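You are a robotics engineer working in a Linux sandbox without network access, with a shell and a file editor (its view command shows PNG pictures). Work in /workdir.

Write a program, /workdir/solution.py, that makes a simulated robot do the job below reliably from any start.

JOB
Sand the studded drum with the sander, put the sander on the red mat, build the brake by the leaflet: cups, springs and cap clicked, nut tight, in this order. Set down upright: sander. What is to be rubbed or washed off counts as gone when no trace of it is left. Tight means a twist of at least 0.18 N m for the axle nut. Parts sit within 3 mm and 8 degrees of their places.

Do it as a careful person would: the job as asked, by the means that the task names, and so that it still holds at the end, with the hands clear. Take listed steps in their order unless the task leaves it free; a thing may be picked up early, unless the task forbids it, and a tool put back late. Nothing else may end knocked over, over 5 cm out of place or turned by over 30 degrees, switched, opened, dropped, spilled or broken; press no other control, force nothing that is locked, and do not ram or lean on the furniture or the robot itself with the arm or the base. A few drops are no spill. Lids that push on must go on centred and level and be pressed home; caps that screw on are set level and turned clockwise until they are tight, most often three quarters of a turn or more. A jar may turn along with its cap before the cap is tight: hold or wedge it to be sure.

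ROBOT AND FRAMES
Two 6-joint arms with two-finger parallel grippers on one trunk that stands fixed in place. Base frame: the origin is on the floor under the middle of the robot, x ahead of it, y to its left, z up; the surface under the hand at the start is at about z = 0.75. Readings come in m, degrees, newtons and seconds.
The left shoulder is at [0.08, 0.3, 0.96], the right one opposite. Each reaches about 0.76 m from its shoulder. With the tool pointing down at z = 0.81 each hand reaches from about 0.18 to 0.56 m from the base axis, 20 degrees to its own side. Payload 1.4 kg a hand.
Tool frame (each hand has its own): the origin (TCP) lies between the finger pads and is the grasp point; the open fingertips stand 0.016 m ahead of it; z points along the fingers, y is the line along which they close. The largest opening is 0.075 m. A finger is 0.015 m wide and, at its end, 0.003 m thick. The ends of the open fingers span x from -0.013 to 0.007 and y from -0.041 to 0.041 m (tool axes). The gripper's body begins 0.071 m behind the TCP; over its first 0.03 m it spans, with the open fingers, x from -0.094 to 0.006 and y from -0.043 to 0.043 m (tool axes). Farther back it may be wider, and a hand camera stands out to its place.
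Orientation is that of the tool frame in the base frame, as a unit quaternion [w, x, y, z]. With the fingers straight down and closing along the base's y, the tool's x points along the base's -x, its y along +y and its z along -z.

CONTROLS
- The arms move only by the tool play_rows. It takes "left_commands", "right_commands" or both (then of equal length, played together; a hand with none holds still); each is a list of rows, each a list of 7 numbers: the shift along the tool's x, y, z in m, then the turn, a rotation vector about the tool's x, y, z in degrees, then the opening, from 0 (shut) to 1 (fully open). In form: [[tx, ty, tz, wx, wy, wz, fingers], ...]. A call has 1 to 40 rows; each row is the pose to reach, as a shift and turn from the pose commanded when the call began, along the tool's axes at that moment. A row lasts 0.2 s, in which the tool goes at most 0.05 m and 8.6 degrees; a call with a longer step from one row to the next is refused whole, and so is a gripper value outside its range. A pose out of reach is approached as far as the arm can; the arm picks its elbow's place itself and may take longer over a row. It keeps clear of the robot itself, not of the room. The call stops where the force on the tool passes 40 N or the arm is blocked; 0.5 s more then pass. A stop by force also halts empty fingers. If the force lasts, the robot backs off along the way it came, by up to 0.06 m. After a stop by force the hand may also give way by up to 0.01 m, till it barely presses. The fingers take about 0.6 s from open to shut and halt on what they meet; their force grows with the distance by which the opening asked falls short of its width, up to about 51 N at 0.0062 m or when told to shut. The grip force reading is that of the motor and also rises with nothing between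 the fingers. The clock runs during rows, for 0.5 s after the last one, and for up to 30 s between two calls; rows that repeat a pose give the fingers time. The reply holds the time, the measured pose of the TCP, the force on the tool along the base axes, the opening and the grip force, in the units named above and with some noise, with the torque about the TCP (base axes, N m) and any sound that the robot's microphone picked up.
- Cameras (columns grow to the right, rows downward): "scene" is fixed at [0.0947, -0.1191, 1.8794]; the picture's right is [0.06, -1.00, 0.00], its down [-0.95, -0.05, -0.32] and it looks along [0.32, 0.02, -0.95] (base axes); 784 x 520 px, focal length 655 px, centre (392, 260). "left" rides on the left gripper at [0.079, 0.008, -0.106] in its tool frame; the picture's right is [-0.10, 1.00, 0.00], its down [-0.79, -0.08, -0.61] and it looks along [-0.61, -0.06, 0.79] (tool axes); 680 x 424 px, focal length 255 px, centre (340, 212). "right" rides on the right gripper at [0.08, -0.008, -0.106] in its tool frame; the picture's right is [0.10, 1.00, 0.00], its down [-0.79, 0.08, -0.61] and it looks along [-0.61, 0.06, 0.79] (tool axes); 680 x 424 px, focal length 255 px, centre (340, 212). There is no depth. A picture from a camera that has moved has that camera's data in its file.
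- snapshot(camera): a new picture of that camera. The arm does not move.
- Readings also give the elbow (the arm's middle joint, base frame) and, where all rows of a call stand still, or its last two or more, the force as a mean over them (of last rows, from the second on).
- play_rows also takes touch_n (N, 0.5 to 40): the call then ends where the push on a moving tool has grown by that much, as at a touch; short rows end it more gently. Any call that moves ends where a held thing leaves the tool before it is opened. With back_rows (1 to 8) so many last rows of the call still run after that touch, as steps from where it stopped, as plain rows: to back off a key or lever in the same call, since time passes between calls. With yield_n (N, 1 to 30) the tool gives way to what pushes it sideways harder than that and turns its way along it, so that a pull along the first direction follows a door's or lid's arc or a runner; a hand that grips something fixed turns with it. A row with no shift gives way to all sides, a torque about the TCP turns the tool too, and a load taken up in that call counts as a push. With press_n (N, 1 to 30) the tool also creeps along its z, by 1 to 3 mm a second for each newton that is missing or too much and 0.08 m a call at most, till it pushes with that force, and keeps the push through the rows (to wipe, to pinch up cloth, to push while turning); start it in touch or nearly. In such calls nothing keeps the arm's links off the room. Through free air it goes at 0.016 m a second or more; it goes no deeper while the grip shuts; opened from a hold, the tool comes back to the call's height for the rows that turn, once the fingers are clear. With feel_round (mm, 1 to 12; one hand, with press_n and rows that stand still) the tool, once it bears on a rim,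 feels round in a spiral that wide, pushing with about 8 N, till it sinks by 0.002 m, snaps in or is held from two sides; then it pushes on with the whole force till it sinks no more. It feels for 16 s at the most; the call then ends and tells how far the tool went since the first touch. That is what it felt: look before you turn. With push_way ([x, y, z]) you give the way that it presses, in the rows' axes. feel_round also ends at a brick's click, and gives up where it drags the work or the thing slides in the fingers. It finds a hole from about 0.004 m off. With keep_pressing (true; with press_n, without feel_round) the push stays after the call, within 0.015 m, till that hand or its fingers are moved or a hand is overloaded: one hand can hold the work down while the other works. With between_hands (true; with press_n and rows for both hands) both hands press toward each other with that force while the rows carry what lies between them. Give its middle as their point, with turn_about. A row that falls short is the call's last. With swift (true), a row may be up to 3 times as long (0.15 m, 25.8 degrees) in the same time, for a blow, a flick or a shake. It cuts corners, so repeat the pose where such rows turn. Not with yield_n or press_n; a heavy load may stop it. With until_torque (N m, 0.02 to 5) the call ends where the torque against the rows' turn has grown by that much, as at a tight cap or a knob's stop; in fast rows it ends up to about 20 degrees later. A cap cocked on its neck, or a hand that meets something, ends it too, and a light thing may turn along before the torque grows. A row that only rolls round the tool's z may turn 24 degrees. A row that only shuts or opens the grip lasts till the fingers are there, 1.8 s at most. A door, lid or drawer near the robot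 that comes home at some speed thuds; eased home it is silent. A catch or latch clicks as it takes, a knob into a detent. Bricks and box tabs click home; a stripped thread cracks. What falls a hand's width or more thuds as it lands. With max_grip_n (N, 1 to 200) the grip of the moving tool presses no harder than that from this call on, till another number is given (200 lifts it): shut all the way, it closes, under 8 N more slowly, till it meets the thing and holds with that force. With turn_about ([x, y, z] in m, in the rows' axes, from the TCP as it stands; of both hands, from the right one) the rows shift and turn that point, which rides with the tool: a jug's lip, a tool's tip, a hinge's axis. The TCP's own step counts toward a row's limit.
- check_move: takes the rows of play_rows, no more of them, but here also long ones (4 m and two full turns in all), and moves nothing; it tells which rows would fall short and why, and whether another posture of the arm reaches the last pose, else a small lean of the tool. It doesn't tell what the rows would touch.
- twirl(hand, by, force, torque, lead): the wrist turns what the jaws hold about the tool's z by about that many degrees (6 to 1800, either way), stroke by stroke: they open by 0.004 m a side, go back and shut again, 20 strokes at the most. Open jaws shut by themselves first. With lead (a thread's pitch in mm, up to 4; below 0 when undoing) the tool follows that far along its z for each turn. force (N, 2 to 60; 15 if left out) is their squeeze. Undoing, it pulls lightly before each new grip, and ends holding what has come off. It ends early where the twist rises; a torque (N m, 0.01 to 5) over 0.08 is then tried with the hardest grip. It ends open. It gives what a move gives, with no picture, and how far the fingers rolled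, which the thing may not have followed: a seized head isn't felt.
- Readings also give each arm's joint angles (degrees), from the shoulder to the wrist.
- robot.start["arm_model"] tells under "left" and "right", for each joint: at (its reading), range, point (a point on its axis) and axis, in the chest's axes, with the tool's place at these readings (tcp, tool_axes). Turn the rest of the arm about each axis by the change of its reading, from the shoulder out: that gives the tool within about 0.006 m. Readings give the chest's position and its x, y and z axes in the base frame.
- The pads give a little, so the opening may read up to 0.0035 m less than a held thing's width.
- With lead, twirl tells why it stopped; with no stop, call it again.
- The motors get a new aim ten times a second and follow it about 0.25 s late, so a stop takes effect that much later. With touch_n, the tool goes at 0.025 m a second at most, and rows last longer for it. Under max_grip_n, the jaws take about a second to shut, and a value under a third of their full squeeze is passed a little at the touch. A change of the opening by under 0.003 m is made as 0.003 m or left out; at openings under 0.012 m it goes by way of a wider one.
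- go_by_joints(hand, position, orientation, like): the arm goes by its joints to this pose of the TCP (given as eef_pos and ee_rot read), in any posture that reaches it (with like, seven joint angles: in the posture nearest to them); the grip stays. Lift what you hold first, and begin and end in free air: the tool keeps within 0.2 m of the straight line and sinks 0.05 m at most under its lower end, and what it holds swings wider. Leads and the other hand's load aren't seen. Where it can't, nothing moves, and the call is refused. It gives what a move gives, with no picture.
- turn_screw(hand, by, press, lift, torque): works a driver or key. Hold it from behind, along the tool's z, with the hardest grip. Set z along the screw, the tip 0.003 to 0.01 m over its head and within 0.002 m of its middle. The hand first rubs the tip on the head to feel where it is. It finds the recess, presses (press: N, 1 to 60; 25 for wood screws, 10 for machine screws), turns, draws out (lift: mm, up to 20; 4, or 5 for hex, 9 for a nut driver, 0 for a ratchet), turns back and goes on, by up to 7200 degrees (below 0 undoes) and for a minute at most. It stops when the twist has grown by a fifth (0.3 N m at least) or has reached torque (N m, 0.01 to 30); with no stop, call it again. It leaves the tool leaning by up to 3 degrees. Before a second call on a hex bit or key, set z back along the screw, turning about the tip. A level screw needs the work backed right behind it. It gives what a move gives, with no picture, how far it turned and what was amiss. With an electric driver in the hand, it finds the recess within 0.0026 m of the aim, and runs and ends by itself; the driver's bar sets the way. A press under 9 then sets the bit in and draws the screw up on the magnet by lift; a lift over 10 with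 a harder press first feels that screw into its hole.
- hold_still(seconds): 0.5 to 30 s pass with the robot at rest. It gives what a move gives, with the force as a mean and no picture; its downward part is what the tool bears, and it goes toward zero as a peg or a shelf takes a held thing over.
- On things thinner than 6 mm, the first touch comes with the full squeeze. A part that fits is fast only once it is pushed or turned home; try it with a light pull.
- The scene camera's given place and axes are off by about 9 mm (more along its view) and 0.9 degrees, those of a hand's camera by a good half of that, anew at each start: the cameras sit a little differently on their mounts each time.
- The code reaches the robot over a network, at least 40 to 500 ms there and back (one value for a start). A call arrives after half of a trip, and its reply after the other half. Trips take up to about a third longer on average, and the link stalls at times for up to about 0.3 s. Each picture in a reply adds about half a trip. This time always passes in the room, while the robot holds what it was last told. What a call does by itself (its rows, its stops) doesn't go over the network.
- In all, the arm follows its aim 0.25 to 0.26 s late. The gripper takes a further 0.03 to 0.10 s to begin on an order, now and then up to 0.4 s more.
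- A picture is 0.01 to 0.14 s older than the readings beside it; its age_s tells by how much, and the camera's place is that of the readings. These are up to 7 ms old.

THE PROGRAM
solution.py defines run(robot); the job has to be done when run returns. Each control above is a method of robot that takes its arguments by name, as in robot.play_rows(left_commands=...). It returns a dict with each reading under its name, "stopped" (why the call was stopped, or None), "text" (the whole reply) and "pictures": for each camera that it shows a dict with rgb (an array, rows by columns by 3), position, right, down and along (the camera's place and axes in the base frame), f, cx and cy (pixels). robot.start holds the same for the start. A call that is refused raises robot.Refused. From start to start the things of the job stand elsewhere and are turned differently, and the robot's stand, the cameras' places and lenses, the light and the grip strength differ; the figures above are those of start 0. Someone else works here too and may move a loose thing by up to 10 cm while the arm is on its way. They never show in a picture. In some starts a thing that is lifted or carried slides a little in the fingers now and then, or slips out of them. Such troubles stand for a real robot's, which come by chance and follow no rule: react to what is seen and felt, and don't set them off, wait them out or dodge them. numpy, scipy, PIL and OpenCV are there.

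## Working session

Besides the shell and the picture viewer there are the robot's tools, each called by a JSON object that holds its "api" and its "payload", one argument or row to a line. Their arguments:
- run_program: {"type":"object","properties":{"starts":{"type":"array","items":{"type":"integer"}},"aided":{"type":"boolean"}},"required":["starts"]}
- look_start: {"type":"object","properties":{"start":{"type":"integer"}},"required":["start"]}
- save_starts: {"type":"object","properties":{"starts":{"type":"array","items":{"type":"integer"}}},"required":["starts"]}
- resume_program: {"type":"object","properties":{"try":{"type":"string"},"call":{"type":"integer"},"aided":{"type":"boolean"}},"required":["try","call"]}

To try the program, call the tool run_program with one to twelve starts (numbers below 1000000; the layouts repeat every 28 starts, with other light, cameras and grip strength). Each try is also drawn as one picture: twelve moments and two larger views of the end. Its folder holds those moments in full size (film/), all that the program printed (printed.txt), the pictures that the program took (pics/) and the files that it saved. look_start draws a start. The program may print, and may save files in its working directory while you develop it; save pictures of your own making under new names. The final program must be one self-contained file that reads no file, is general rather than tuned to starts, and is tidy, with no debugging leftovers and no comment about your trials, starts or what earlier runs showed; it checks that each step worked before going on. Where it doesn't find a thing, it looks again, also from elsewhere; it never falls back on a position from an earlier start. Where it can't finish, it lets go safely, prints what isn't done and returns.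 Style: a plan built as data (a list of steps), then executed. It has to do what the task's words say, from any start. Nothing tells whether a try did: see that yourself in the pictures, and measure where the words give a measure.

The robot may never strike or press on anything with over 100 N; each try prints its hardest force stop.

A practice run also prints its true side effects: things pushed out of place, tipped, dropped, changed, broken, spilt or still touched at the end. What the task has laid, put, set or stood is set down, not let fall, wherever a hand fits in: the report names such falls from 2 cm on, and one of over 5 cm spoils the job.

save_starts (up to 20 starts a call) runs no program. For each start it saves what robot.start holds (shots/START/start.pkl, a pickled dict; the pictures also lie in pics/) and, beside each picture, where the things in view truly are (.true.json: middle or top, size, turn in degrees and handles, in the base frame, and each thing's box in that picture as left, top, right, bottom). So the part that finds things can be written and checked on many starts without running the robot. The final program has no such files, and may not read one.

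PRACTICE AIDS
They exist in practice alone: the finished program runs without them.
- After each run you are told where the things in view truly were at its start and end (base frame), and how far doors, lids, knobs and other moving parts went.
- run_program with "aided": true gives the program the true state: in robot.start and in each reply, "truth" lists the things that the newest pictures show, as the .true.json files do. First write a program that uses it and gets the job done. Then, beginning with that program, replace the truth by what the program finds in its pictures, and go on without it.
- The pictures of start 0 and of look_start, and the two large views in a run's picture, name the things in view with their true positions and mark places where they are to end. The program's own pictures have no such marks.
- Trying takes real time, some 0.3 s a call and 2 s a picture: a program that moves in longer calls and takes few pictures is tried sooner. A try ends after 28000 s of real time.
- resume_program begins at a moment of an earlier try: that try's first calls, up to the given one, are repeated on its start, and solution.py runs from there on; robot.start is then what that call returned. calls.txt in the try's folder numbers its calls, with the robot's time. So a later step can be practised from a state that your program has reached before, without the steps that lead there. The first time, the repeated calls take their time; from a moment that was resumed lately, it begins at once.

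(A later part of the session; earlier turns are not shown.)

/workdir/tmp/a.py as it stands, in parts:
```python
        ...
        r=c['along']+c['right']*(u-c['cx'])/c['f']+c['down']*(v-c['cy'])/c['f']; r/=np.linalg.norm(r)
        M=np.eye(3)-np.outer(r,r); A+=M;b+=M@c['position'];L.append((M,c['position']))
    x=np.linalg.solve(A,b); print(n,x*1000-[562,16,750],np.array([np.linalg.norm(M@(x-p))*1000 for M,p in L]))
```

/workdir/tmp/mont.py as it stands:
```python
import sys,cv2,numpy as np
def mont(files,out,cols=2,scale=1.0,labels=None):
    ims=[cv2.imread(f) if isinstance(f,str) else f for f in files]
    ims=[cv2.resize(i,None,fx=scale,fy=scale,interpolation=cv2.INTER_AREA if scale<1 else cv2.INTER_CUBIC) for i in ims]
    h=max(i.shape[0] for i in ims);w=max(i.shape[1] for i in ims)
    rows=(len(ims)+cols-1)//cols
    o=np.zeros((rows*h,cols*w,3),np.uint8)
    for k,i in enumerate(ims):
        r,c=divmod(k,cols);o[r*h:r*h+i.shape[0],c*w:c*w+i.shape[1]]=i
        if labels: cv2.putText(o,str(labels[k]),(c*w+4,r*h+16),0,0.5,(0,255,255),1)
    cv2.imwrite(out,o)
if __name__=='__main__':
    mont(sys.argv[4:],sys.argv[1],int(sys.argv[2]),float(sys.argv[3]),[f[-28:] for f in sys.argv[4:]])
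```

```bash
cd /workdir; cat > src/a_base.py <<'E'
import itertools
from dataclasses import dataclass, field

import cv2
import numpy as np
from scipy import ndimage
from scipy.optimize import least_squares, linear_sum_assignment
from scipy.spatial import Delaunay
from scipy.spatial.transform import Rotation

# ---------------------------------------------------------------------------------------------
# Poses. Lengths are in mm, angles in degrees; z = 0 is the bench top.
# ---------------------------------------------------------------------------------------------

BENCH = np.array([0.0, 0.0, 750.0])
UP = np.array([0.0, 0.0, 1.0])


def unit(v):
    v = np.asarray(v, float)
    return v / np.maximum(np.linalg.norm(v, axis=-1, keepdims=True), 1e-12)


def shift(x=0.0, y=0.0, z=0.0):
    pose = np.eye(4)
    pose[:3, 3] = x, y, z
    return pose


def turn(rotvec):
    pose = np.eye(4)
    pose[:3, :3] = Rotation.from_rotvec(rotvec, degrees=True).as_matrix()
    return pose


def _axis_turn(i, j, angle):
    pose = np.eye(4)
    pose[i, i] = pose[j, j] = np.cos(np.radians(angle))
    pose[j, i] = np.sin(np.radians(angle))
    pose[i, j] = -pose[j, i]
    return pose


def rx(angle):
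    return _axis_turn(1, 2, angle)


def ry(angle):
    return _axis_turn(2, 0, angle)


def rz(angle):
    return _axis_turn(0, 1, angle)


def inv(pose):
    out = np.eye(4)
    out[:3, :3] = pose[:3, :3].T
    out[:3, 3] = -pose[:3, :3].T @ pose[:3, 3]
    return out


def apply(pose, points):
    return np.asarray(points, float) @ pose[:3, :3].T + pose[:3, 3]


def step_pose(step):
    """The pose made of a shift (first three numbers) and a rotation vector (last three)."""
    pose = turn(step[3:])
    pose[:3, 3] = step[:3]
    return pose


def pose_step(pose):
    return np.r_[pose[:3, 3], Rotation.from_matrix(pose[:3, :3]).as_rotvec(degrees=True)]


def heading(v):
    return float(np.degrees(np.arctan2(v[1], v[0])))


def wrap(angle, period=360.0):
    return (angle + period / 2) % period - period / 2


def lean(pose):
    """The angle between a pose's z and the vertical."""
    return float(np.degrees(np.arccos(np.clip(pose[2, 2], -1, 1))))


def arc(radius, first, last, count, centre=(0.0, 0.0)):
    angles = np.radians(np.linspace(first, last, count))
    return np.c_[np.cos(angles), np.sin(angles)] * radius + centre


def ring(radius, count=16, centre=(0.0, 0.0)):
    return arc(radius, 0, 360, count + 1, centre)[:-1]


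def box(x0, x1, y0, y1):
    return np.array([[x0, y0], [x1, y0], [x1, y1], [x0, y1]], float)

E
cat > src/b_shape.py <<'E'

# ---------------------------------------------------------------------------------------------
# Shapes: triangles that hide things, and sampled edges that can be matched to a picture.
# ---------------------------------------------------------------------------------------------


@dataclass
class Shape:
    faces: np.ndarray     # triangles
    points: np.ndarray    # samples on the edges
    tangents: np.ndarray
    normals: np.ndarray   # of the two faces that meet at each sample
    marks: np.ndarray     # 0: never matched, 1: matched as an outline, 2: also as a crease
    names: np.ndarray

    def __add__(self, other):
        return Shape(*(np.concatenate(pair) for pair in zip(vars(self).values(), vars(other).values())))

    def placed(self, pose):
        spin = pose[:3, :3].T
        return Shape(apply(pose, self.faces), apply(pose, self.points), self.tangents @ spin,
                     self.normals @ spin, self.marks, self.names)

    def edges(self, eye):
        """Which samples are on an edge that shows from the eye, if nothing hides them."""
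        facing = np.einsum("nkj,nj->nk", self.normals, eye - self.points) > 0
        return np.flatnonzero(np.where(self.marks == 2, facing.any(1), facing[:, 0] != facing[:, 1]))


def build_shape(faces, edges, name, spacing):
    """edges: rows of (start, end, normal, normal, mark)."""
    points, tangents, normals, marks = [], [], [], []
    for start, end, first, second, mark in edges:
        if mark:
            count = max(1, round(np.linalg.norm(end - start) / spacing))
            points.append(start + np.outer((np.arange(count) + 0.5) / count, end - start))
            tangents += [end - start] * count
            normals += [[first, second]] * count
            marks += [mark] * count
    return Shape(np.array(faces, float).reshape(-1, 3, 3), np.concatenate(points), unit(tangents),
                 np.array(normals, float), np.array(marks), np.array([name] * len(marks)))


def lathe(profile, name="", count=48, spacing=2.0):
    """A turned body. profile: (radius, height, mark) with the material on the left of the way."""
    plan = np.array([p[:2] for p in profile], float)
    marks = [p[2] for p in profile]
    along = unit(np.diff(plan, axis=0))
    outward = np.c_[along[:, 1], -along[:, 0]]

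    def spun(rows, angles):
        return np.stack(np.broadcast_arrays(np.outer(rows[:, 0], np.cos(angles)),
                                            np.outer(rows[:, 0], np.sin(angles)), rows[:, 1:]), -1)

    angles = np.linspace(0, 2 * np.pi, count + 1)
    grid = spun(plan, angles)
    normal = spun(outward, angles + np.pi / count)
    edges = []
    for i, j in itertools.product(range(len(plan)), range(count)):
        if plan[i, 0] > 0:
            edges.append((grid[i, j], grid[i, j + 1], normal[max(i - 1, 0), j],
                          normal[min(i, len(along) - 1), j], marks[i]))
        if i < len(along) and along[i, 1] > 0.3 and abs(plan[i + 1, 1] - plan[i, 1]) > 1.5:
            edges.append((grid[i, j], grid[i + 1, j], normal[i, j - 1 if j else count - 1], normal[i, j], 1))
    coarse = grid[:, ::count // (12 if plan[:, 0].max() < 15 else 24)]
    a, b, c, d = coarse[:-1, :-1], coarse[:-1, 1:], coarse[1:, 1:], coarse[1:, :-1]
    return build_shape(np.stack([np.stack([a, b, c], -2), np.stack([a, c, d], -2)]), edges, name, spacing)


def prism(outline, low, high, name="", holes=(), marks=(2, 2), spacing=2.0):
    """An upright prism over a counter-clockwise outline; marks: of its lower and upper edges."""
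    outline = np.asarray(outline, float)
    faces, edges = [], []
    for loop in [outline] + [np.asarray(hole, float)[::-1] for hole in holes]:
        below, above = (np.c_[loop, np.full(len(loop), z)] for z in (low, high))
        sides = np.cross(unit(np.roll(below, -1, 0) - below), UP)
        for j in range(len(loop)):
            k = (j + 1) % len(loop)
            sharp = sides[j] @ sides[j - 1] < 0.7
            edges += [(below[j], below[k], sides[j], -UP, marks[0]), (above[j], above[k], sides[j], UP, marks[1]),
                      (below[j], above[j], sides[j], sides[j - 1], (2 if sharp else 1) * (high - low > 4))]
            faces += [[below[j], below[k], above[k]], [below[j], above[k], above[j]]]
    for corners in outline[Delaunay(outline).simplices]:
        if cv2.pointPolygonTest(outline.astype(np.float32), tuple(corners.mean(0)), False) > 0:
            faces += [np.c_[corners, np.full(3, high)], np.c_[corners[::-1], np.full(3, low)]]
    return build_shape(faces, edges, name, spacing)

E
cat > src/c_fit.py <<'E'

# ---------------------------------------------------------------------------------------------
# Pictures, and the matching of shapes to the edges in them.
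# ---------------------------------------------------------------------------------------------


class Picture:
    """A picture with its lens; `told` is the camera's pose as the robot gives it."""

    def __init__(self, data):
        self.rgb = np.ascontiguousarray(data["rgb"])
        self.smooth = cv2.GaussianBlur(np.sqrt(self.rgb.astype(np.float32) + 12) * 20, (0, 0), 0.6)
        self.focal, self.centre = data["f"], np.array([data["cx"] - 0.5, data["cy"] - 0.5])
        self.size = np.array(self.rgb.shape[1::-1])
        self.told = np.eye(4)
        self.told[:3, :3] = Rotation.from_matrix(np.c_[data["right"], data["down"], data["along"]]).as_matrix()
        self.told[:3, 3] = np.array(data["position"]) * 1000 - BENCH
        self.blind = np.zeros(self.rgb.shape[:2], np.uint8)

    def project(self, points):
        """Pixels of points that are given in the camera's frame."""
        return points[..., :2] / np.maximum(points[..., 2:], 1.0) * self.focal + self.centre

    def rays(self, pixels):
        flat = (np.asarray(pixels, float) - self.centre) / self.focal
        return np.concatenate([flat, np.ones_like(flat[..., :1])], -1)

    def shows(self, points, margin=3):
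        pixels = self.project(points)
        inside = (points[..., 2] > 20) & (pixels > margin).all(-1) & (pixels < self.size - 1 - margin).all(-1)
        column, row = np.moveaxis(np.clip(np.round(pixels), 0, self.size - 1).astype(int), -1, 0)
        return inside & (self.blind[row, column] == 0)

    def sample(self, pixels, image=None):
        grid = np.asarray(pixels, np.float32)
        return cv2.remap(self.smooth if image is None else image, grid[..., 0], grid[..., 1],
                         cv2.INTER_LINEAR, borderMode=cv2.BORDER_REPLICATE)


def hidden(points, faces, slack=2.0):
    """Which points lie behind one of the triangles; all in the camera's frame."""
    normal = np.cross(faces[:, 1] - faces[:, 0], faces[:, 2] - faces[:, 0])
    offset = np.einsum("ij,ij->i", normal, faces[:, 0])
    front = offset < -1e-6
    faces, normal, offset = faces[front], normal[front], offset[front]
    out = np.zeros(len(points), bool)
    if len(faces) and len(points):
        rays = unit(points).astype(np.float32)
        within = np.ones((len(points), len(faces)), bool)
        for k in range(3):
            within &= rays @ unit(np.cross(faces[:, k], faces[:, (k + 1) % 3])).T.astype(np.float32) <= 1e-7
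        i, j = np.nonzero(within)
        depth = offset[j] / np.minimum(np.einsum("ij,ij->i", rays[i], normal[j]), -1e-9)
        out[i[depth < np.linalg.norm(points[i], axis=1) - slack]] = True
    return out


@dataclass
class Match:
    """Edge samples of a shape, each with the picture's edges found across it."""
    index: np.ndarray
    points: np.ndarray
    pixels: np.ndarray
    across: np.ndarray
    offsets: np.ndarray
    strengths: np.ndarray

    def gaps(self, picture, pose, points=None):
        moved = picture.project(apply(pose, self.points if points is None else points))
        return np.einsum("ij,ij->i", moved - self.pixels, self.across)

    def targets(self, gaps, spread):
        """For each sample the offset that it is drawn to, and how much it counts."""
        belief = self.strengths * np.exp(-0.5 * ((self.offsets - gaps[:, None]) / spread) ** 2)
        total = belief.sum(1)
        return (belief * self.offsets).sum(1) / (total + 1e-12), total / (total + 0.15)


def match_edges(picture, shape, pose, others, reach):
    """pose: the shape in the camera's frame; others: triangles there that may hide it."""
    index = shape.edges(inv(pose)[:3, 3])
    index = index[picture.shows(apply(pose, shape.points[index]))]
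    index = index[~hidden(apply(pose, shape.points[index]), apply(pose, shape.faces), 2.5)]
    points = apply(pose, shape.points[index])
    pixels = picture.project(points)
    along = picture.project(points + 0.1 * shape.tangents[index] @ pose[:3, :3].T) - pixels
    keep = np.linalg.norm(along, axis=1) * points[:, 2] > 0.02 * picture.focal
    along = unit(along)
    across = along[:, ::-1] * [1, -1]
    for side in (-1.5, 1.5):
        keep &= ~hidden(picture.rays(pixels + side * across) * points[:, 2:], others)
    index, pixels, along, across = index[keep], pixels[keep], along[keep], across[keep]
    steps = np.arange(-reach - 1.0, reach + 1.01, 0.5)
    if not len(index):
        return Match(index, np.zeros((0, 3)), pixels, across, np.zeros((0, 1)), np.zeros((0, 1)))
    line = pixels[:, None] + steps[:, None] * across[:, None]
    profile = sum(picture.sample(line + k * along[:, None]) for k in (-1.2, 0, 1.2)) / 3
    slope = np.linalg.norm(profile[:, 2:] - profile[:, :-2], axis=2)
    before, peak, after = slope[:, :-2], slope[:, 1:-1], slope[:, 2:]
    crest = (peak > before) & (peak >= after) & (peak > 4)
    offsets = steps[2:-2] + 0.25 * (before - after) / np.minimum(before - 2 * peak + after, -1e-6) * crest
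    strengths = crest * peak / (peak + 15) * peak / (slope.max(1, keepdims=True) * 0.5 + peak * 0.5 + 1e-6)
    return Match(index, shape.points[index], pixels, across, offsets, strengths)

E
cat > tmp/tools.py <<'E'
import sys,json,glob,pickle,os,time
import numpy as np,cv2
sys.path.insert(0,'/workdir/tmp')
from mont import mont
np.set_printoptions(precision=2,suppress=True,linewidth=200)
G={}
for f in sorted(glob.glob('/workdir/src/[a-z]_*.py')): exec(compile(open(f).read(),f,'exec'),globals())
def load(f):
    c=json.load(open(f.replace('.png','.json'))); c['rgb']=cv2.imread(f)[...,::-1]; p=Picture(c); p.file=f; return p
def overlay(pic,items,zoom=3,crop=None,flip=True,margin=20,col=None,vis=True):
    """items: list of (shape,pose in camera)"""
    faces=[apply(p,s.faces) for s,p in items]
    px=[]
    for k,(s,p) in enumerate(items):
        i=s.edges(inv(p)[:3,3]); P=apply(p,s.points[i]); P=P[P[:,2]>10]
        if vis: P=P[~hidden(P,np.concatenate(faces),2.5)]
        px.append(pic.project(P))
    if crop is None:
        a=px[0] if len(px[0]) else np.array([[340,212.]]); crop=[*(np.maximum(a.min(0)-margin,0)).astype(int),*np.minimum(a.max(0)+margin,pic.size).astype(int)]
    x0,y0,x1,y1=crop
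    if x1<=x0+2 or y1<=y0+2: x0,y0,x1,y1=0,0,*pic.size
    im=cv2.resize(pic.rgb[y0:y1,x0:x1,::-1],None,fx=zoom,fy=zoom,interpolation=cv2.INTER_CUBIC)
    cols=[(0,255,0),(255,0,255),(255,255,0),(0,200,255),(255,100,0)]
    for k,a in enumerate(px):
        for q in a: cv2.circle(im,tuple((((q-[x0,y0]+0.5)*zoom-0.5)*16).round().astype(int).tolist()),10 if zoom<5 else 16,cols[k%5],-1,cv2.LINE_AA,4)
    return np.ascontiguousarray(im[::-1,::-1]) if flip else im
def finger_blind(pic,side):
    g=cv2.GaussianBlur(pic.rgb,(0,0),1).astype(int)
    m=np.zeros(g.shape[:2],np.uint8)
    for poly in ([[270,175],[282,200],[280,424],[100,424],[110,310]],[[412,165],[398,190],[400,424],[580,424],[580,300]]):
        poly=np.array(poly)
        if side=='right': poly[:,0]=679-poly[:,0]
        cv2.fillPoly(m,[poly],1)
    m[310:]=1
    pic.blind=m
E
cat > tmp/ba.py <<'E'
from tools import *
def bundle(views,make,par,free,poses,prior=None,spreads=(4,3,2,1.5,1,.7,.7),others=None,verbose=True,extra=None):
    """views: pictures; make(par)->Shape; poses: shape in camera for each view; prior: sigma(6) in camera frame"""
    p0=[p.copy() for p in poses]; poses=[p.copy() for p in poses]; par=dict(par); n=len(views); m=len(free)
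    for sp in spreads:
        sh=make(par); D=[]
        for k in free:
            for e in (0.01,-0.01,0.002):
                s2=make({**par,k:par[k]+e})
                if len(s2.points)==len(sh.points): break
            D.append((s2.points-sh.points)/e if len(s2.points)==len(sh.points) else sh.points*0)
        Ms=[match_edges(v,sh,p,np.zeros((0,3,3)) if others is None else others[i],sp*2+1) for i,(v,p) in enumerate(zip(views,poses))]
        dp=np.zeros(m)
        for it in range(4):
            H=np.zeros((6*n+m,)*2); b=np.zeros(6*n+m); tot=[]
            for i,(v,M) in enumerate(zip(views,Ms)):
                if not len(M.index): H[6*i:6*i+6,6*i:6*i+6]+=np.eye(6); continue
                pts=M.points+sum((d[M.index]*x for d,x in zip(D,dp)),np.zeros(3))
                g=M.gaps(v,poses[i],pts); t,w=M.targets(g,sp)
                J=[(M.gaps(v,step_pose(np.eye(6)[j]*.01)@poses[i],pts)-g)/.01 for j in range(6)]+[(M.gaps(v,poses[i],pts+.01*d[M.index])-g)/.01 for d in D]
                J=np.array(J).T; ix=np.r_[6*i:6*i+6,6*n:6*n+m]
                H[np.ix_(ix,ix)]+=J.T@(J*w[:,None]); b[ix]+=J.T@(w*(t-g)); tot.append((w.mean(),np.sqrt((w*(t-g)**2).sum()/w.sum())))
                if prior is not None:
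                    W=1/np.array(prior)**2; H[6*i:6*i+6,6*i:6*i+6]+=np.diag(W); b[6*i:6*i+6]-=W*pose_step(poses[i]@inv(p0[i]))
            H+=np.eye(len(b))*1e-3; H[6*n:,6*n:]+=np.eye(m)*.3
            x=np.linalg.solve(H,b)
            poses=[step_pose(x[6*i:6*i+6])@p for i,p in enumerate(poses)]; dp+=x[6*n:]
        for k,x in zip(free,dp): par[k]+=x
        if verbose: print(sp,np.mean(tot,0))
    return par,poses
E
cat > tmp/plate.py <<'E'
from ba import *
def make(p):
    g=lambda k:p[k]
    s=lathe([(0,g('zb'),0),(g('ro'),g('zb'),1),(g('ro'),g('zr'),2),(g('ri'),g('zr'),2),(g('ri'),g('zf'),0),(g('rd'),g('zf'),2),(g('rd'),42,2),(0,42,0)],'disc',96,3)
    s=s+lathe([(g('rc'),42,2),(g('rc'),g('zc'),2),(g('rs'),g('zc'),0),(g('rs'),g('zs'),2),(g('rt'),g('zs'),0),(g('rt'),g('zt')-2,1),(g('rt')-2,g('zt'),1),(0,g('zt'),0)],'spindle')
    for y in (1,-1):
        s=s+lathe([(g('ra'),42,2),(g('ra'),g('za')-2,1),(g('ra')-2,g('za'),1),(0,g('za'),0)],'anchor',24).placed(shift(g('xa'),y*g('ya')))
        s=s+lathe([(g('rp'),42,0),(g('rp'),g('zp')-1,1),(g('rp')-1,g('zp'),1),(0,g('zp'),0)],'pin',24).placed(shift(g('xp'),y*g('yp')))
    s=s+prism(box(g('x0'),g('x1'),-g('y0'),g('y0')),42,g('zk'),'pocket',[box(g('x0')+g('w'),g('x1')-g('w'),-g('y0')+g('w'),g('y0')-g('w'))],(0,2))
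    return s
par=dict(zb=30,ro=100,zr=42,ri=97,zf=36,rd=70,rc=13,zc=66,rs=9.5,zs=135,rt=7,zt=155,ra=5.5,za=64,xa=-55.5,ya=16.5,rp=2,zp=67,xp=0,yp=57,x0=43,x1=71,y0=15,zk=45,w=2.5)
if __name__=='__main__':
    views=[load(f'runs/005_start0/pics/{k:03d}_left.png') for k in [6,10,15,20,25,29,34,39]]
    for v in views: finger_blind(v,'left')
    T=shift(546,10)@rz(-1.5)
    poses=[inv(v.told)@T for v in views]
    mont([overlay(v,[(make(par),p)],2.5) for v,p in zip(views,poses)][::2],'tmp/m1.png',2)
E
python3 tmp/plate.py
```

```text
(no output)
```

View /workdir/tmp/m1.png

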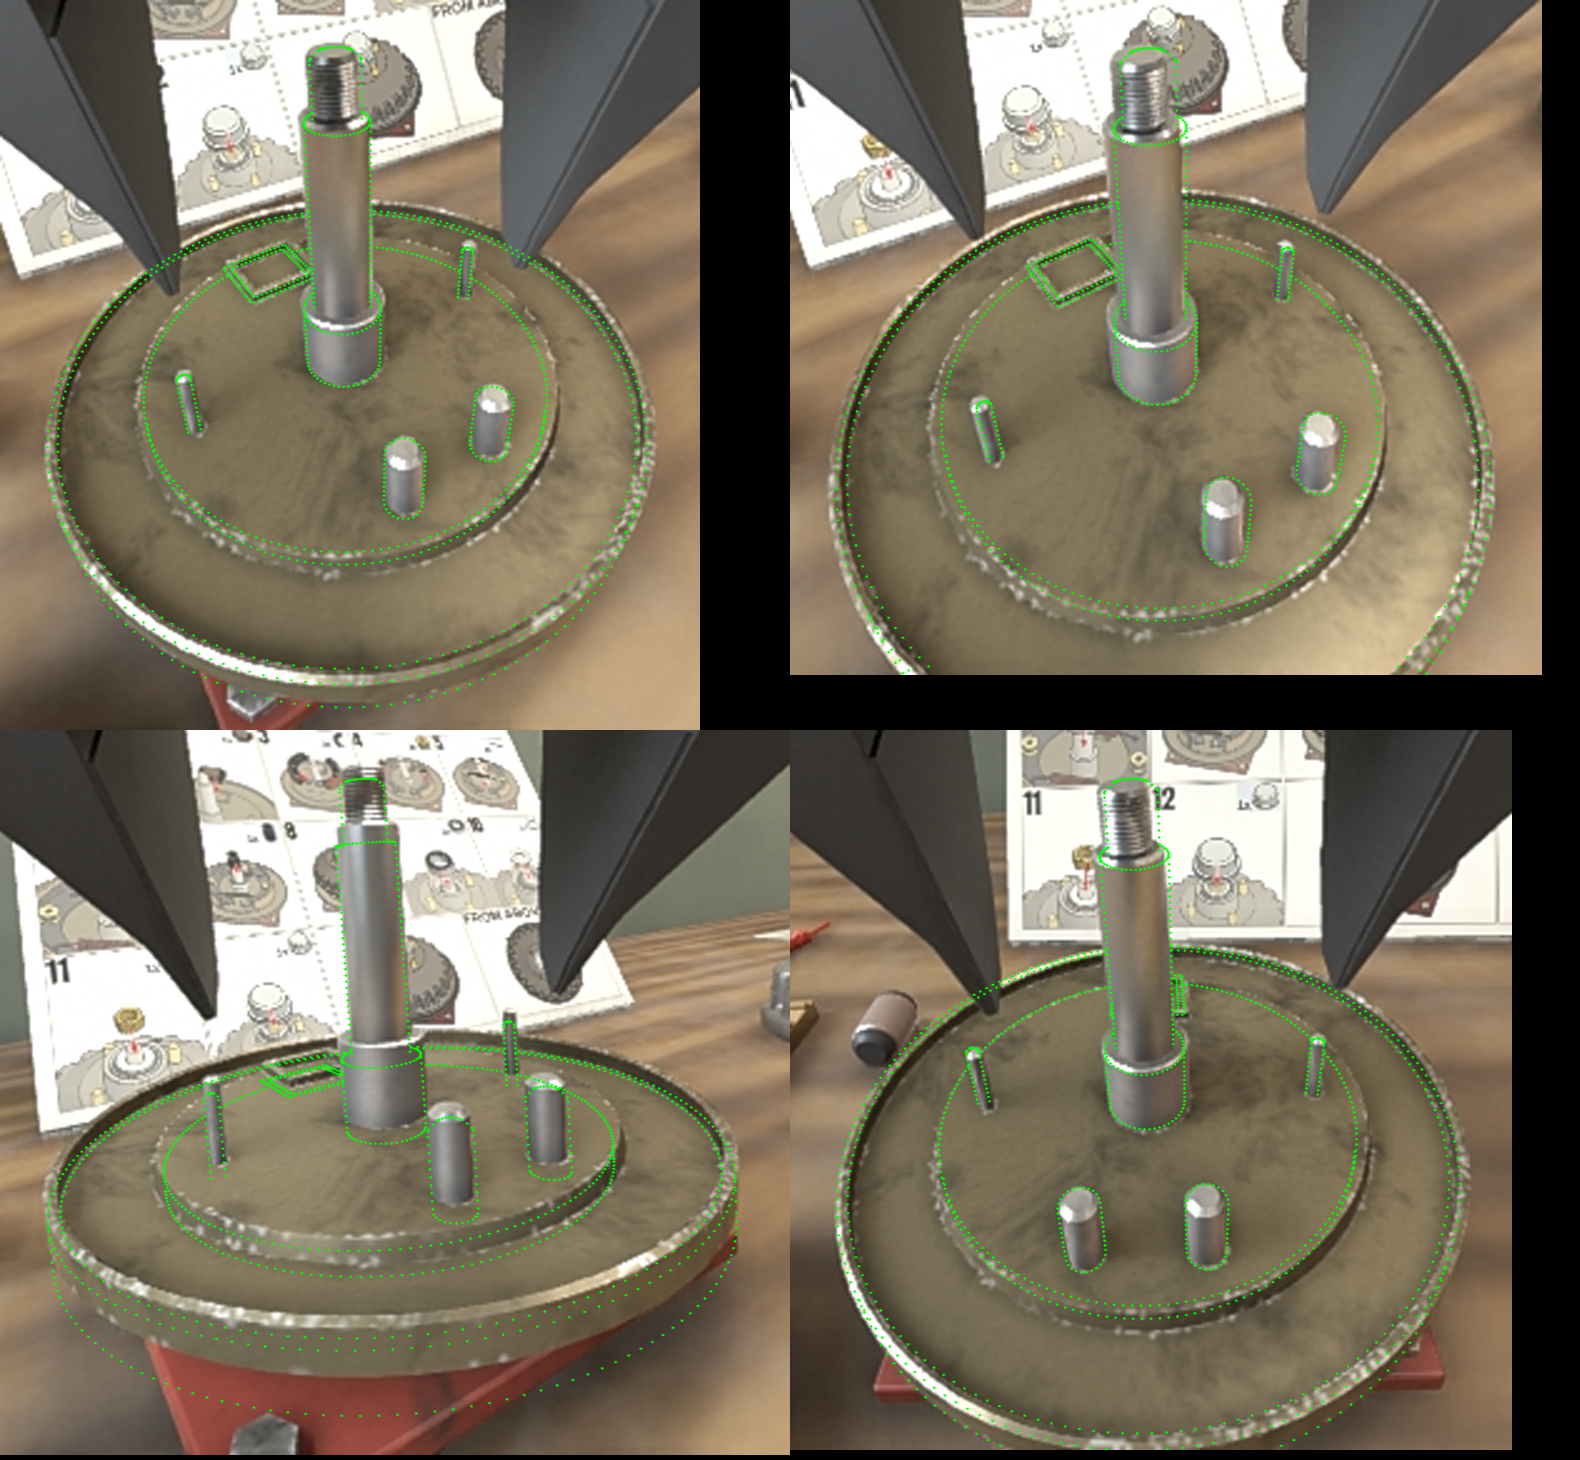

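```bash
cd /workdir; cat > tmp/a.py <<'E'
from plate import *
views=[load(f'runs/005_start0/pics/{k:03d}_left.png') for k in [6,10,15,20,25,29,34,39]]
for v in views: finger_blind(v,'left')
T=shift(546,10)@rz(-1.5)
poses=[inv(v.told)@T for v in views]
par.update(rd=73,ra=5,zb=33,zr=43)
t=time.time()
par,poses=bundle(views,make,par,[],poses,[10,10,10,3,3,3],spreads=(6,5,4,3))
par,poses=bundle(views,make,par,[k for k in par if k not in('ro','xp')],poses,[10,10,10,3,3,3],spreads=(3,2,1.5,1.5,1,1,.7,.7))
print(time.time()-t,{k:round(float(v),2) for k,v in par.items()})
for v,p in zip(views,poses): print(pose_step(v.told@p))
pickle.dump((par,poses),open('tmp/plate.pkl','wb'))
mont([overlay(v,[(make(par),p)],3) for v,p in zip(views,poses)][1::2],'tmp/m1.png',2)
E
python3 tmp/a.py
```

```text
6 [0.89 2.06]
5 [0.89 1.77]
4 [0.87 1.46]
3 [0.86 1.13]
3 [0.86 0.77]
2 [0.84 0.59]
1.5 [0.81 0.55]
1.5 [0.81 0.53]
1 [0.76 0.48]
1 [0.76 0.48]
0.7 [0.71 0.43]
0.7 [0.72 0.42]
5.569011688232422 {'zb': 31.74, 'ro': 100.0, 'zr': 41.86, 'ri': 99.99, 'zf': 35.56, 'rd': 73.71, 'rc': 14.36, 'zc': 67.91, 'rs': 10.03, 'zs': 138.37, 'rt': 6.76, 'zt': 156.37, 'ra': 4.97, 'za': 64.43, 'xa': -56.38, 'ya': 16.51, 'rp': 0.03, 'zp': 70.35, 'xp': 0.0, 'yp': 57.77, 'x0': 44.79, 'x1': 69.28, 'y0': 14.54, 'zk': 44.16, 'w': 0.02}
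[548.36   6.93  -0.08  -1.52  -0.6   -2.04]
[549.95   7.75   0.53  -1.07  -1.01  -2.07]
[548.69   8.48  -0.2   -1.45  -0.57  -2.12]
[549.4    6.68   0.95  -2.49  -1.49  -1.26]
[551.14   6.64   4.01  -0.67  -1.68  -2.02]
[550.72   8.37   7.35  -0.65  -2.59  -1.96]
[547.72   8.2   -1.82  -1.6    0.39  -2.07]
[548.25   8.85   4.01  -2.27  -2.39  -2.26]
```

View /workdir/tmp/m1.png

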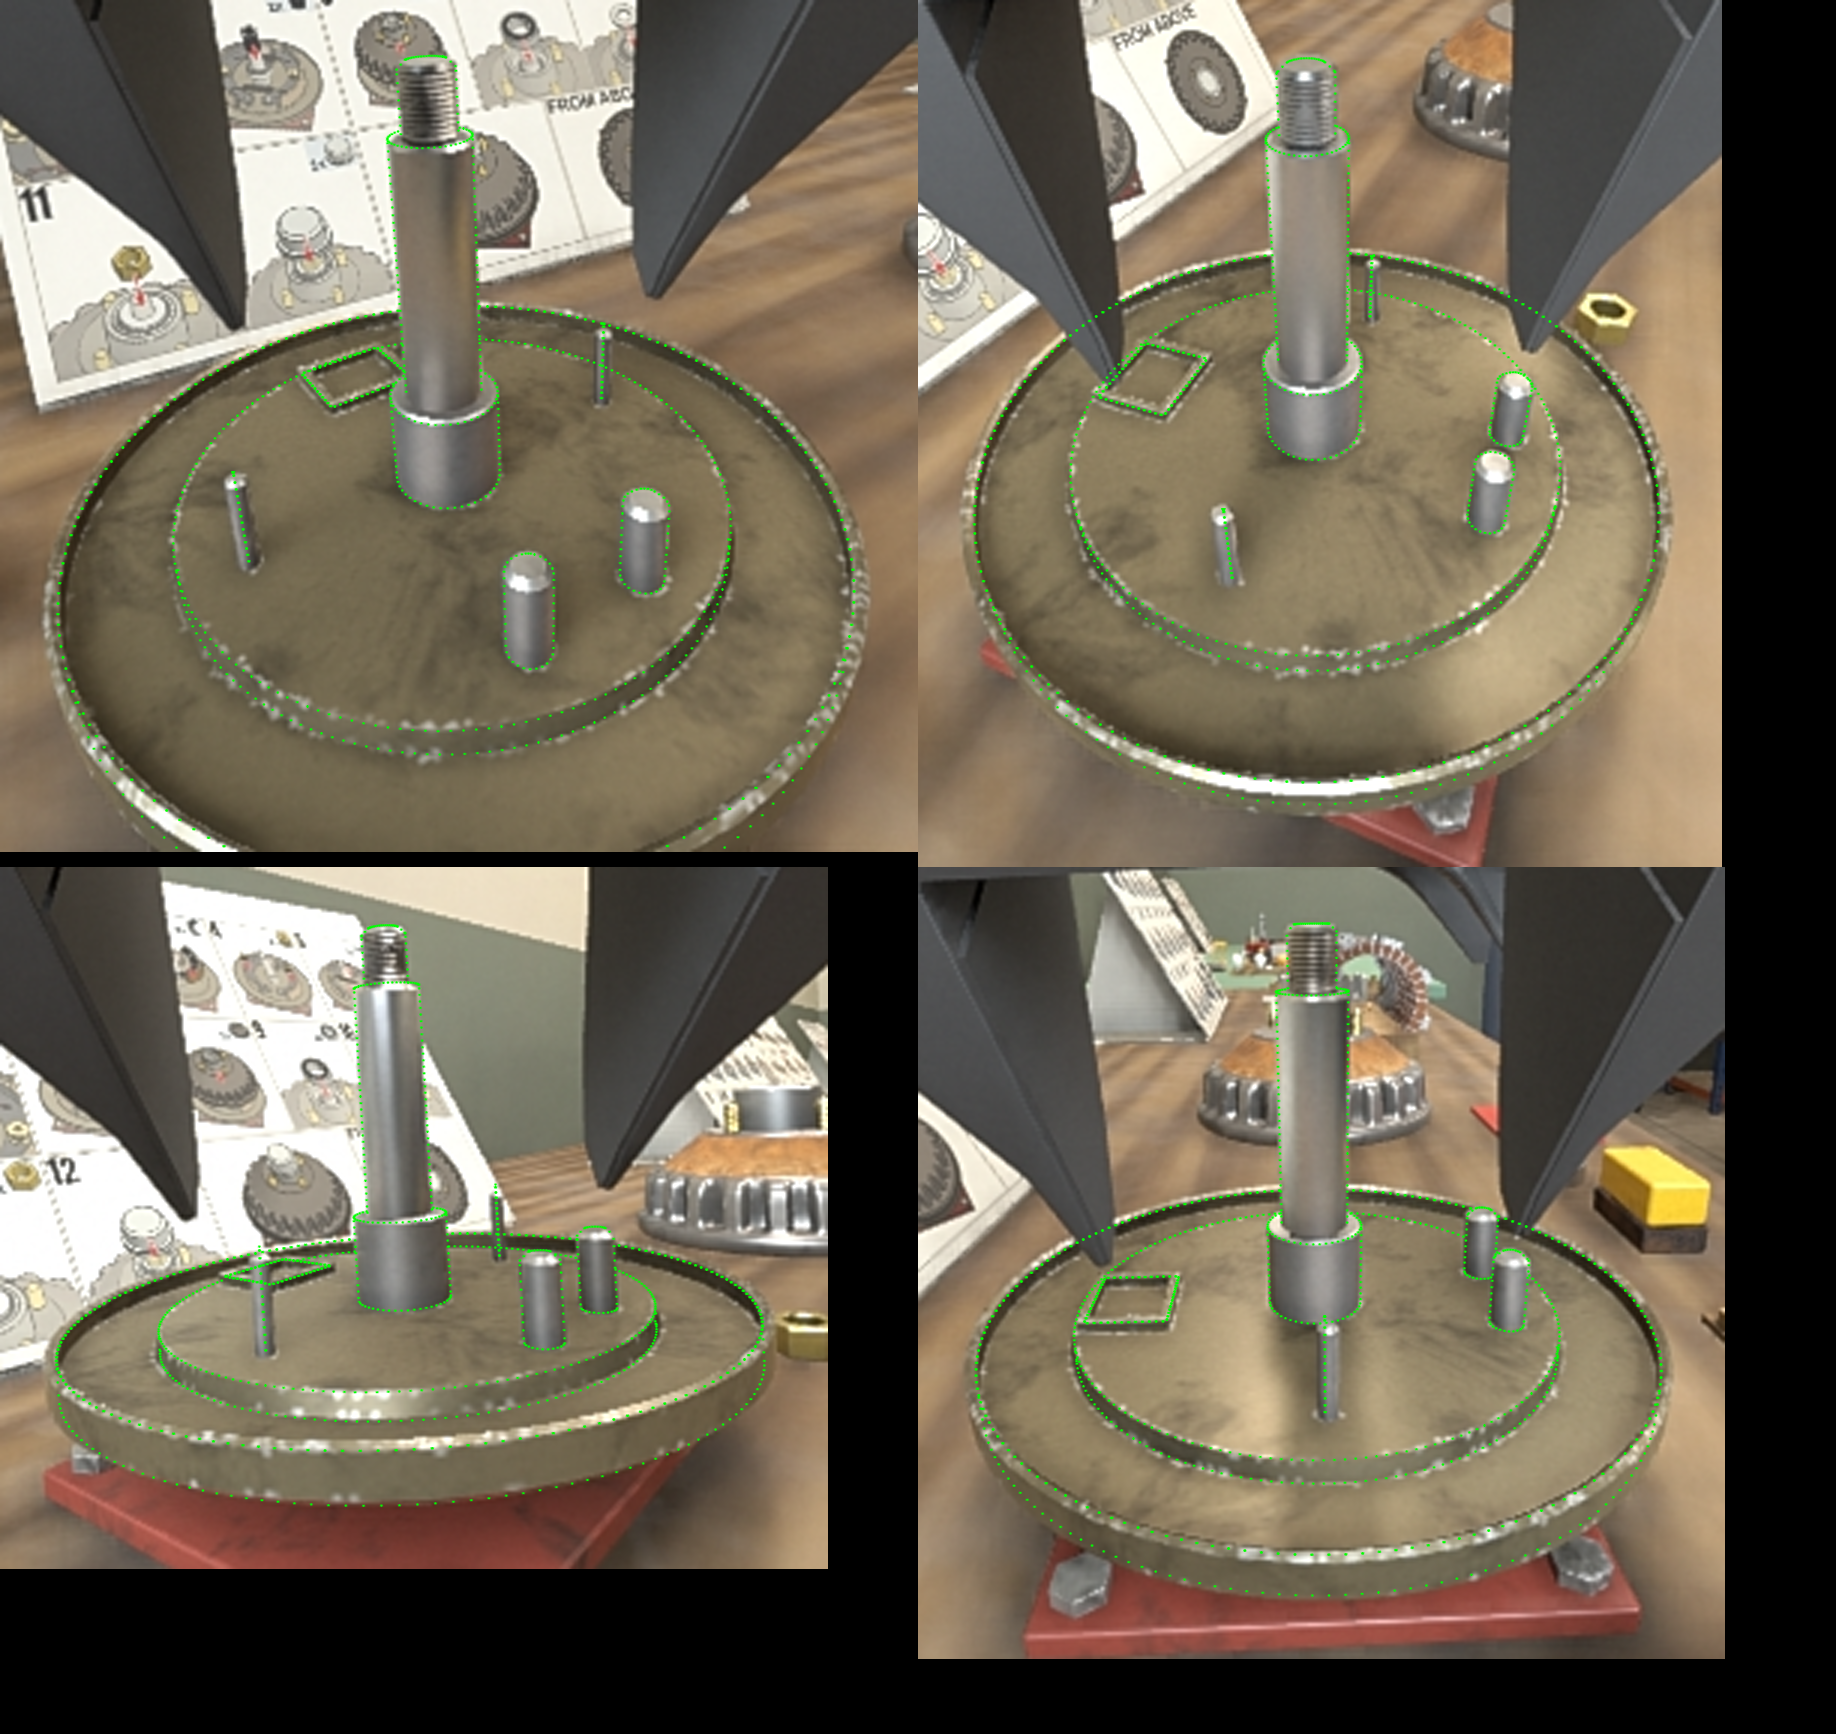

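```bash
cd /workdir; cat > tmp/a.py <<'E'
from tools import *
ims=[]
for f,(x0,y0) in [('runs/005_start0/pics/010_left.png',(230,50)),('runs/005_start0/pics/044_left.png',(260,70))]:
    c=cv2.imread(f)[y0:y0+130,x0:x0+210][::-1,::-1].astype(np.float32)
    l=np.log(c+10); y=(l[...,2]+l[...,1])/2-l[...,0]; r=l[...,2]-l[...,1]
    ims+=[c.astype(np.uint8),cv2.cvtColor(np.clip(y*300+60,0,255).astype(np.uint8),cv2.COLOR_GRAY2BGR),cv2.cvtColor(np.clip(r*500+80,0,255).astype(np.uint8),cv2.COLOR_GRAY2BGR)]
mont(ims,'tmp/m1.png',3,3)
E
python3 tmp/a.py
```

```text
(no output)
```

View /workdir/tmp/m1.png

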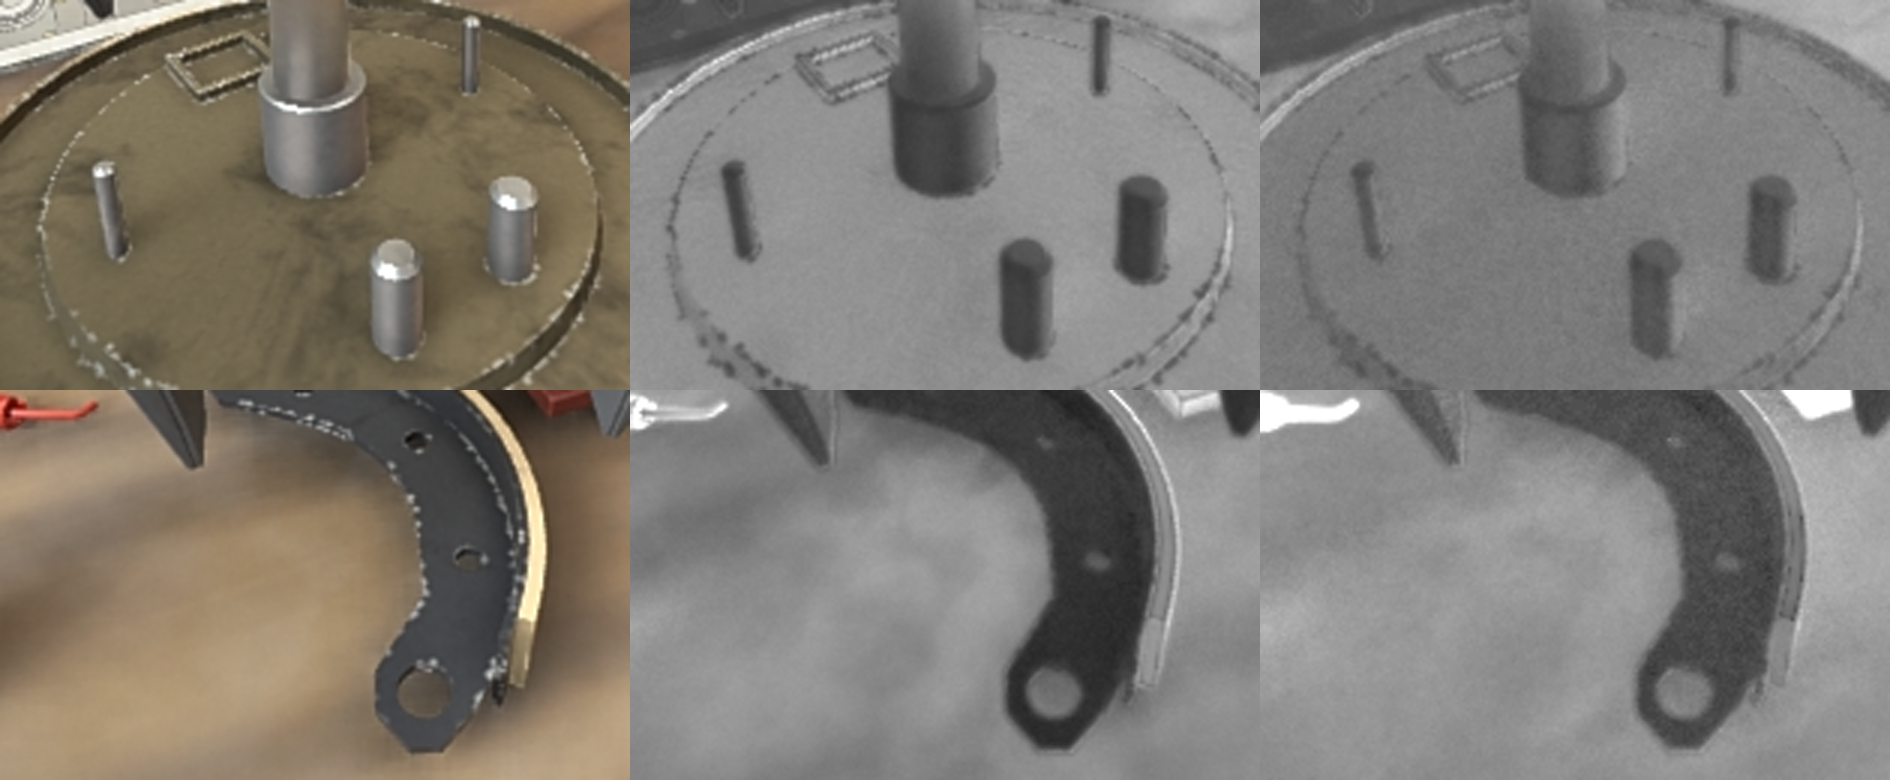

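```bash
cd /workdir; python3 - <<'E'
import re
s=open('src/b_shape.py').read()
s=s.replace('    names: np.ndarray\n','    cues: np.ndarray      # the mix of red, green and blue that is higher inside the outline\n').replace('self.marks, self.names','self.marks, self.cues')
s=s.replace('def build_shape(faces, edges, name, spacing)','def build_shape(faces, edges, cue, spacing)').replace('np.array([name] * len(marks))','np.tile(cue, (len(marks), 1))')
s=s.replace('def lathe(profile, name="", count','def lathe(profile, cue, count').replace('edges, name, spacing','edges, cue, spacing').replace('high, name="", holes','high, cue, holes')
s=s.replace('''@dataclass
class Shape:''','''GREY = (-0.8, -0.4, 1.2)
BLACK = (-0.8, -0.4, 0.8)
OLIVE = (-1.3, 0.9, 0.0)
GOLD = (-0.8, 1.8, -1.0)
RED = (0.7, -0.9, 0.1)
PALE = (0.3, 0.3, -0.1)


@dataclass
class Shape:''')
open('src/b_shape.py','w').write(s)
s=open('src/c_fit.py').read()
s=s.replace("cv2.GaussianBlur(np.sqrt(self.rgb.astype(np.float32) + 12) * 20, (0, 0), 0.6)","cv2.GaussianBlur(self.rgb.astype(np.float32), (0, 0), 0.6)")
a=s.index("    profile = sum("); b=s.index("    before, peak")
s=s[:a]+'''    profile = sum(picture.sample(line + k * along[:, None]) for k in (-1.2, 0, 1.2)) / 3
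    change = (profile[:, :-2] - profile[:, 2:]) * 120 / (profile.mean((1, 2), keepdims=True) + 20)
    normals = shape.normals[index] @ pose[:3, :3].T
    facing = np.einsum("nkj,nj->nk", normals, picture.rays(pixels)) < 0
    plane = np.cross(picture.rays(pixels), np.c_[along, np.zeros(len(along))])
    outward = np.sign(np.einsum("ij,ij->i", plane, normals.sum(1)) * np.einsum("ij,ij->i", plane[:, :2], across))
    signed = np.maximum(np.einsum("nsc,nc->ns", change, shape.cues[index]) * outward[:, None], 0)
    plain = np.abs(change.mean(2))
    tint = np.linalg.norm(change - change.mean(2, keepdims=True), axis=2)
    slope = np.where(facing.all(1)[:, None], 0.35 * plain + 0.7 * tint, signed + 0.12 * plain)
'''+s[b:]
s=s.replace("(peak > 4)","(peak > 2)").replace("peak / (peak + 15)","peak / (peak + 8)")
open('src/c_fit.py','w').write(s)
E
cat > tmp/plate.py <<'E'
from ba import *
def make(p):
    g=lambda k:p[k]
    s=lathe([(0,g('zb'),0),(g('ro'),g('zb'),1),(g('ro'),g('zr'),1),(g('ri'),g('zr'),2),(g('ri'),g('zf'),0),(g('rd'),g('zf'),0),(g('rd'),42,0),(0,42,0)],OLIVE,96,3)
    s=s+lathe([(0,42,0),(g('rc'),42,1),(g('rc'),g('zc'),1),(g('rs'),g('zc'),0),(g('rs'),g('zs')-1,1),(g('rs')-1,g('zs'),1),(g('rt'),g('zs'),0),(g('rt'),g('zt')-1.5,1),(g('rt')-1.5,g('zt'),1),(0,g('zt'),0)],GREY)
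    for y in (1,-1):
        s=s+lathe([(0,42,0),(g('ra'),42,1),(g('ra'),g('za')-2,1),(g('ra')-2,g('za'),1),(0,g('za'),0)],GREY,24,1).placed(shift(g('xa'),y*g('ya')))
        s=s+lathe([(0,42,0),(g('rp'),42,1),(g('rp'),g('zp')-1,1),(g('rp')-1,g('zp'),1),(0,g('zp'),0)],GREY,24,1).placed(shift(g('xp'),y*g('yp')))
    return s
par={'zb': 31.74, 'ro': 103.0, 'zr': 41.86, 'ri': 100, 'zf': 35.56, 'rd': 73.71, 'rc': 14.36, 'zc': 67.91, 'rs': 10.03, 'zs': 138.37, 'rt': 6.76, 'zt': 156.37, 'ra': 4.97, 'za': 64.43, 'xa': -56.38, 'ya': 16.51, 'rp': 2, 'zp': 68, 'xp': 0.0, 'yp': 57.77}
E
cat > tmp/a.py <<'E'
from plate import *
views=[load(f'runs/005_start0/pics/{k:03d}_left.png') for k in [6,10,15,20,25,29,34,39]]
for v in views: finger_blind(v,'left')
T=shift(546,10)@rz(-1.5)
poses=[inv(v.told)@T for v in views]
t=time.time()
par,poses=bundle(views,make,par,[],poses,[10,10,10,3,3,3],spreads=(6,5,4,3,2,1.5))
par,poses=bundle(views,make,par,[k for k in par if k not in('yp',)],poses,[10,10,10,3,3,3],spreads=(1.5,1,1,.7,.7,.7,.7))
print(time.time()-t,{k:round(float(v),2) for k,v in par.items()})
for v,p in zip(views,poses): print(pose_step(v.told@p))
pickle.dump((par,poses),open('tmp/plate.pkl','wb'))
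mont([overlay(v,[(make(par),p)],3) for v,p in zip(views,poses)][1::4],'tmp/m1.png',2)
E
python3 tmp/a.py
```

```text
6 [0.8 1.9]
5 [0.81 1.56]
4 [0.8  1.37]
3 [0.77 1.15]
2 [0.74 0.88]
1.5 [0.71 0.75]
1.5 [0.73 0.62]
1 [0.69 0.49]
1 [0.7  0.47]
0.7 [0.62 0.38]
0.7 [0.66 0.37]
0.7 [0.62 0.38]
0.7 [0.66 0.37]
4.055934190750122 {'zb': 32.24, 'ro': 100.2, 'zr': 41.85, 'ri': 100.3, 'zf': 35.59, 'rd': 75.01, 'rc': 14.39, 'zc': 68.38, 'rs': 10.15, 'zs': 137.66, 'rt': 6.75, 'zt': 154.84, 'ra': 5.01, 'za': 64.62, 'xa': -56.61, 'ya': 16.44, 'rp': 2.31, 'zp': 66.97, 'xp': 0.19, 'yp': 57.77}
[549.16   6.34  -0.74  -1.69  -0.73  -2.38]
[550.58   7.25   0.15  -1.15  -1.07  -2.44]
[549.73   7.67  -1.12  -1.71  -0.86  -2.23]
[549.37   6.53   1.06  -2.27  -1.46  -2.01]
[550.99   6.73   4.08  -0.72  -1.71  -2.29]
[550.95   8.08   7.18  -0.71  -2.59  -2.13]
[548.62   8.24  -2.46  -1.57   0.15  -2.06]
[548.38   9.1    3.87  -2.83  -2.36  -0.99]
```

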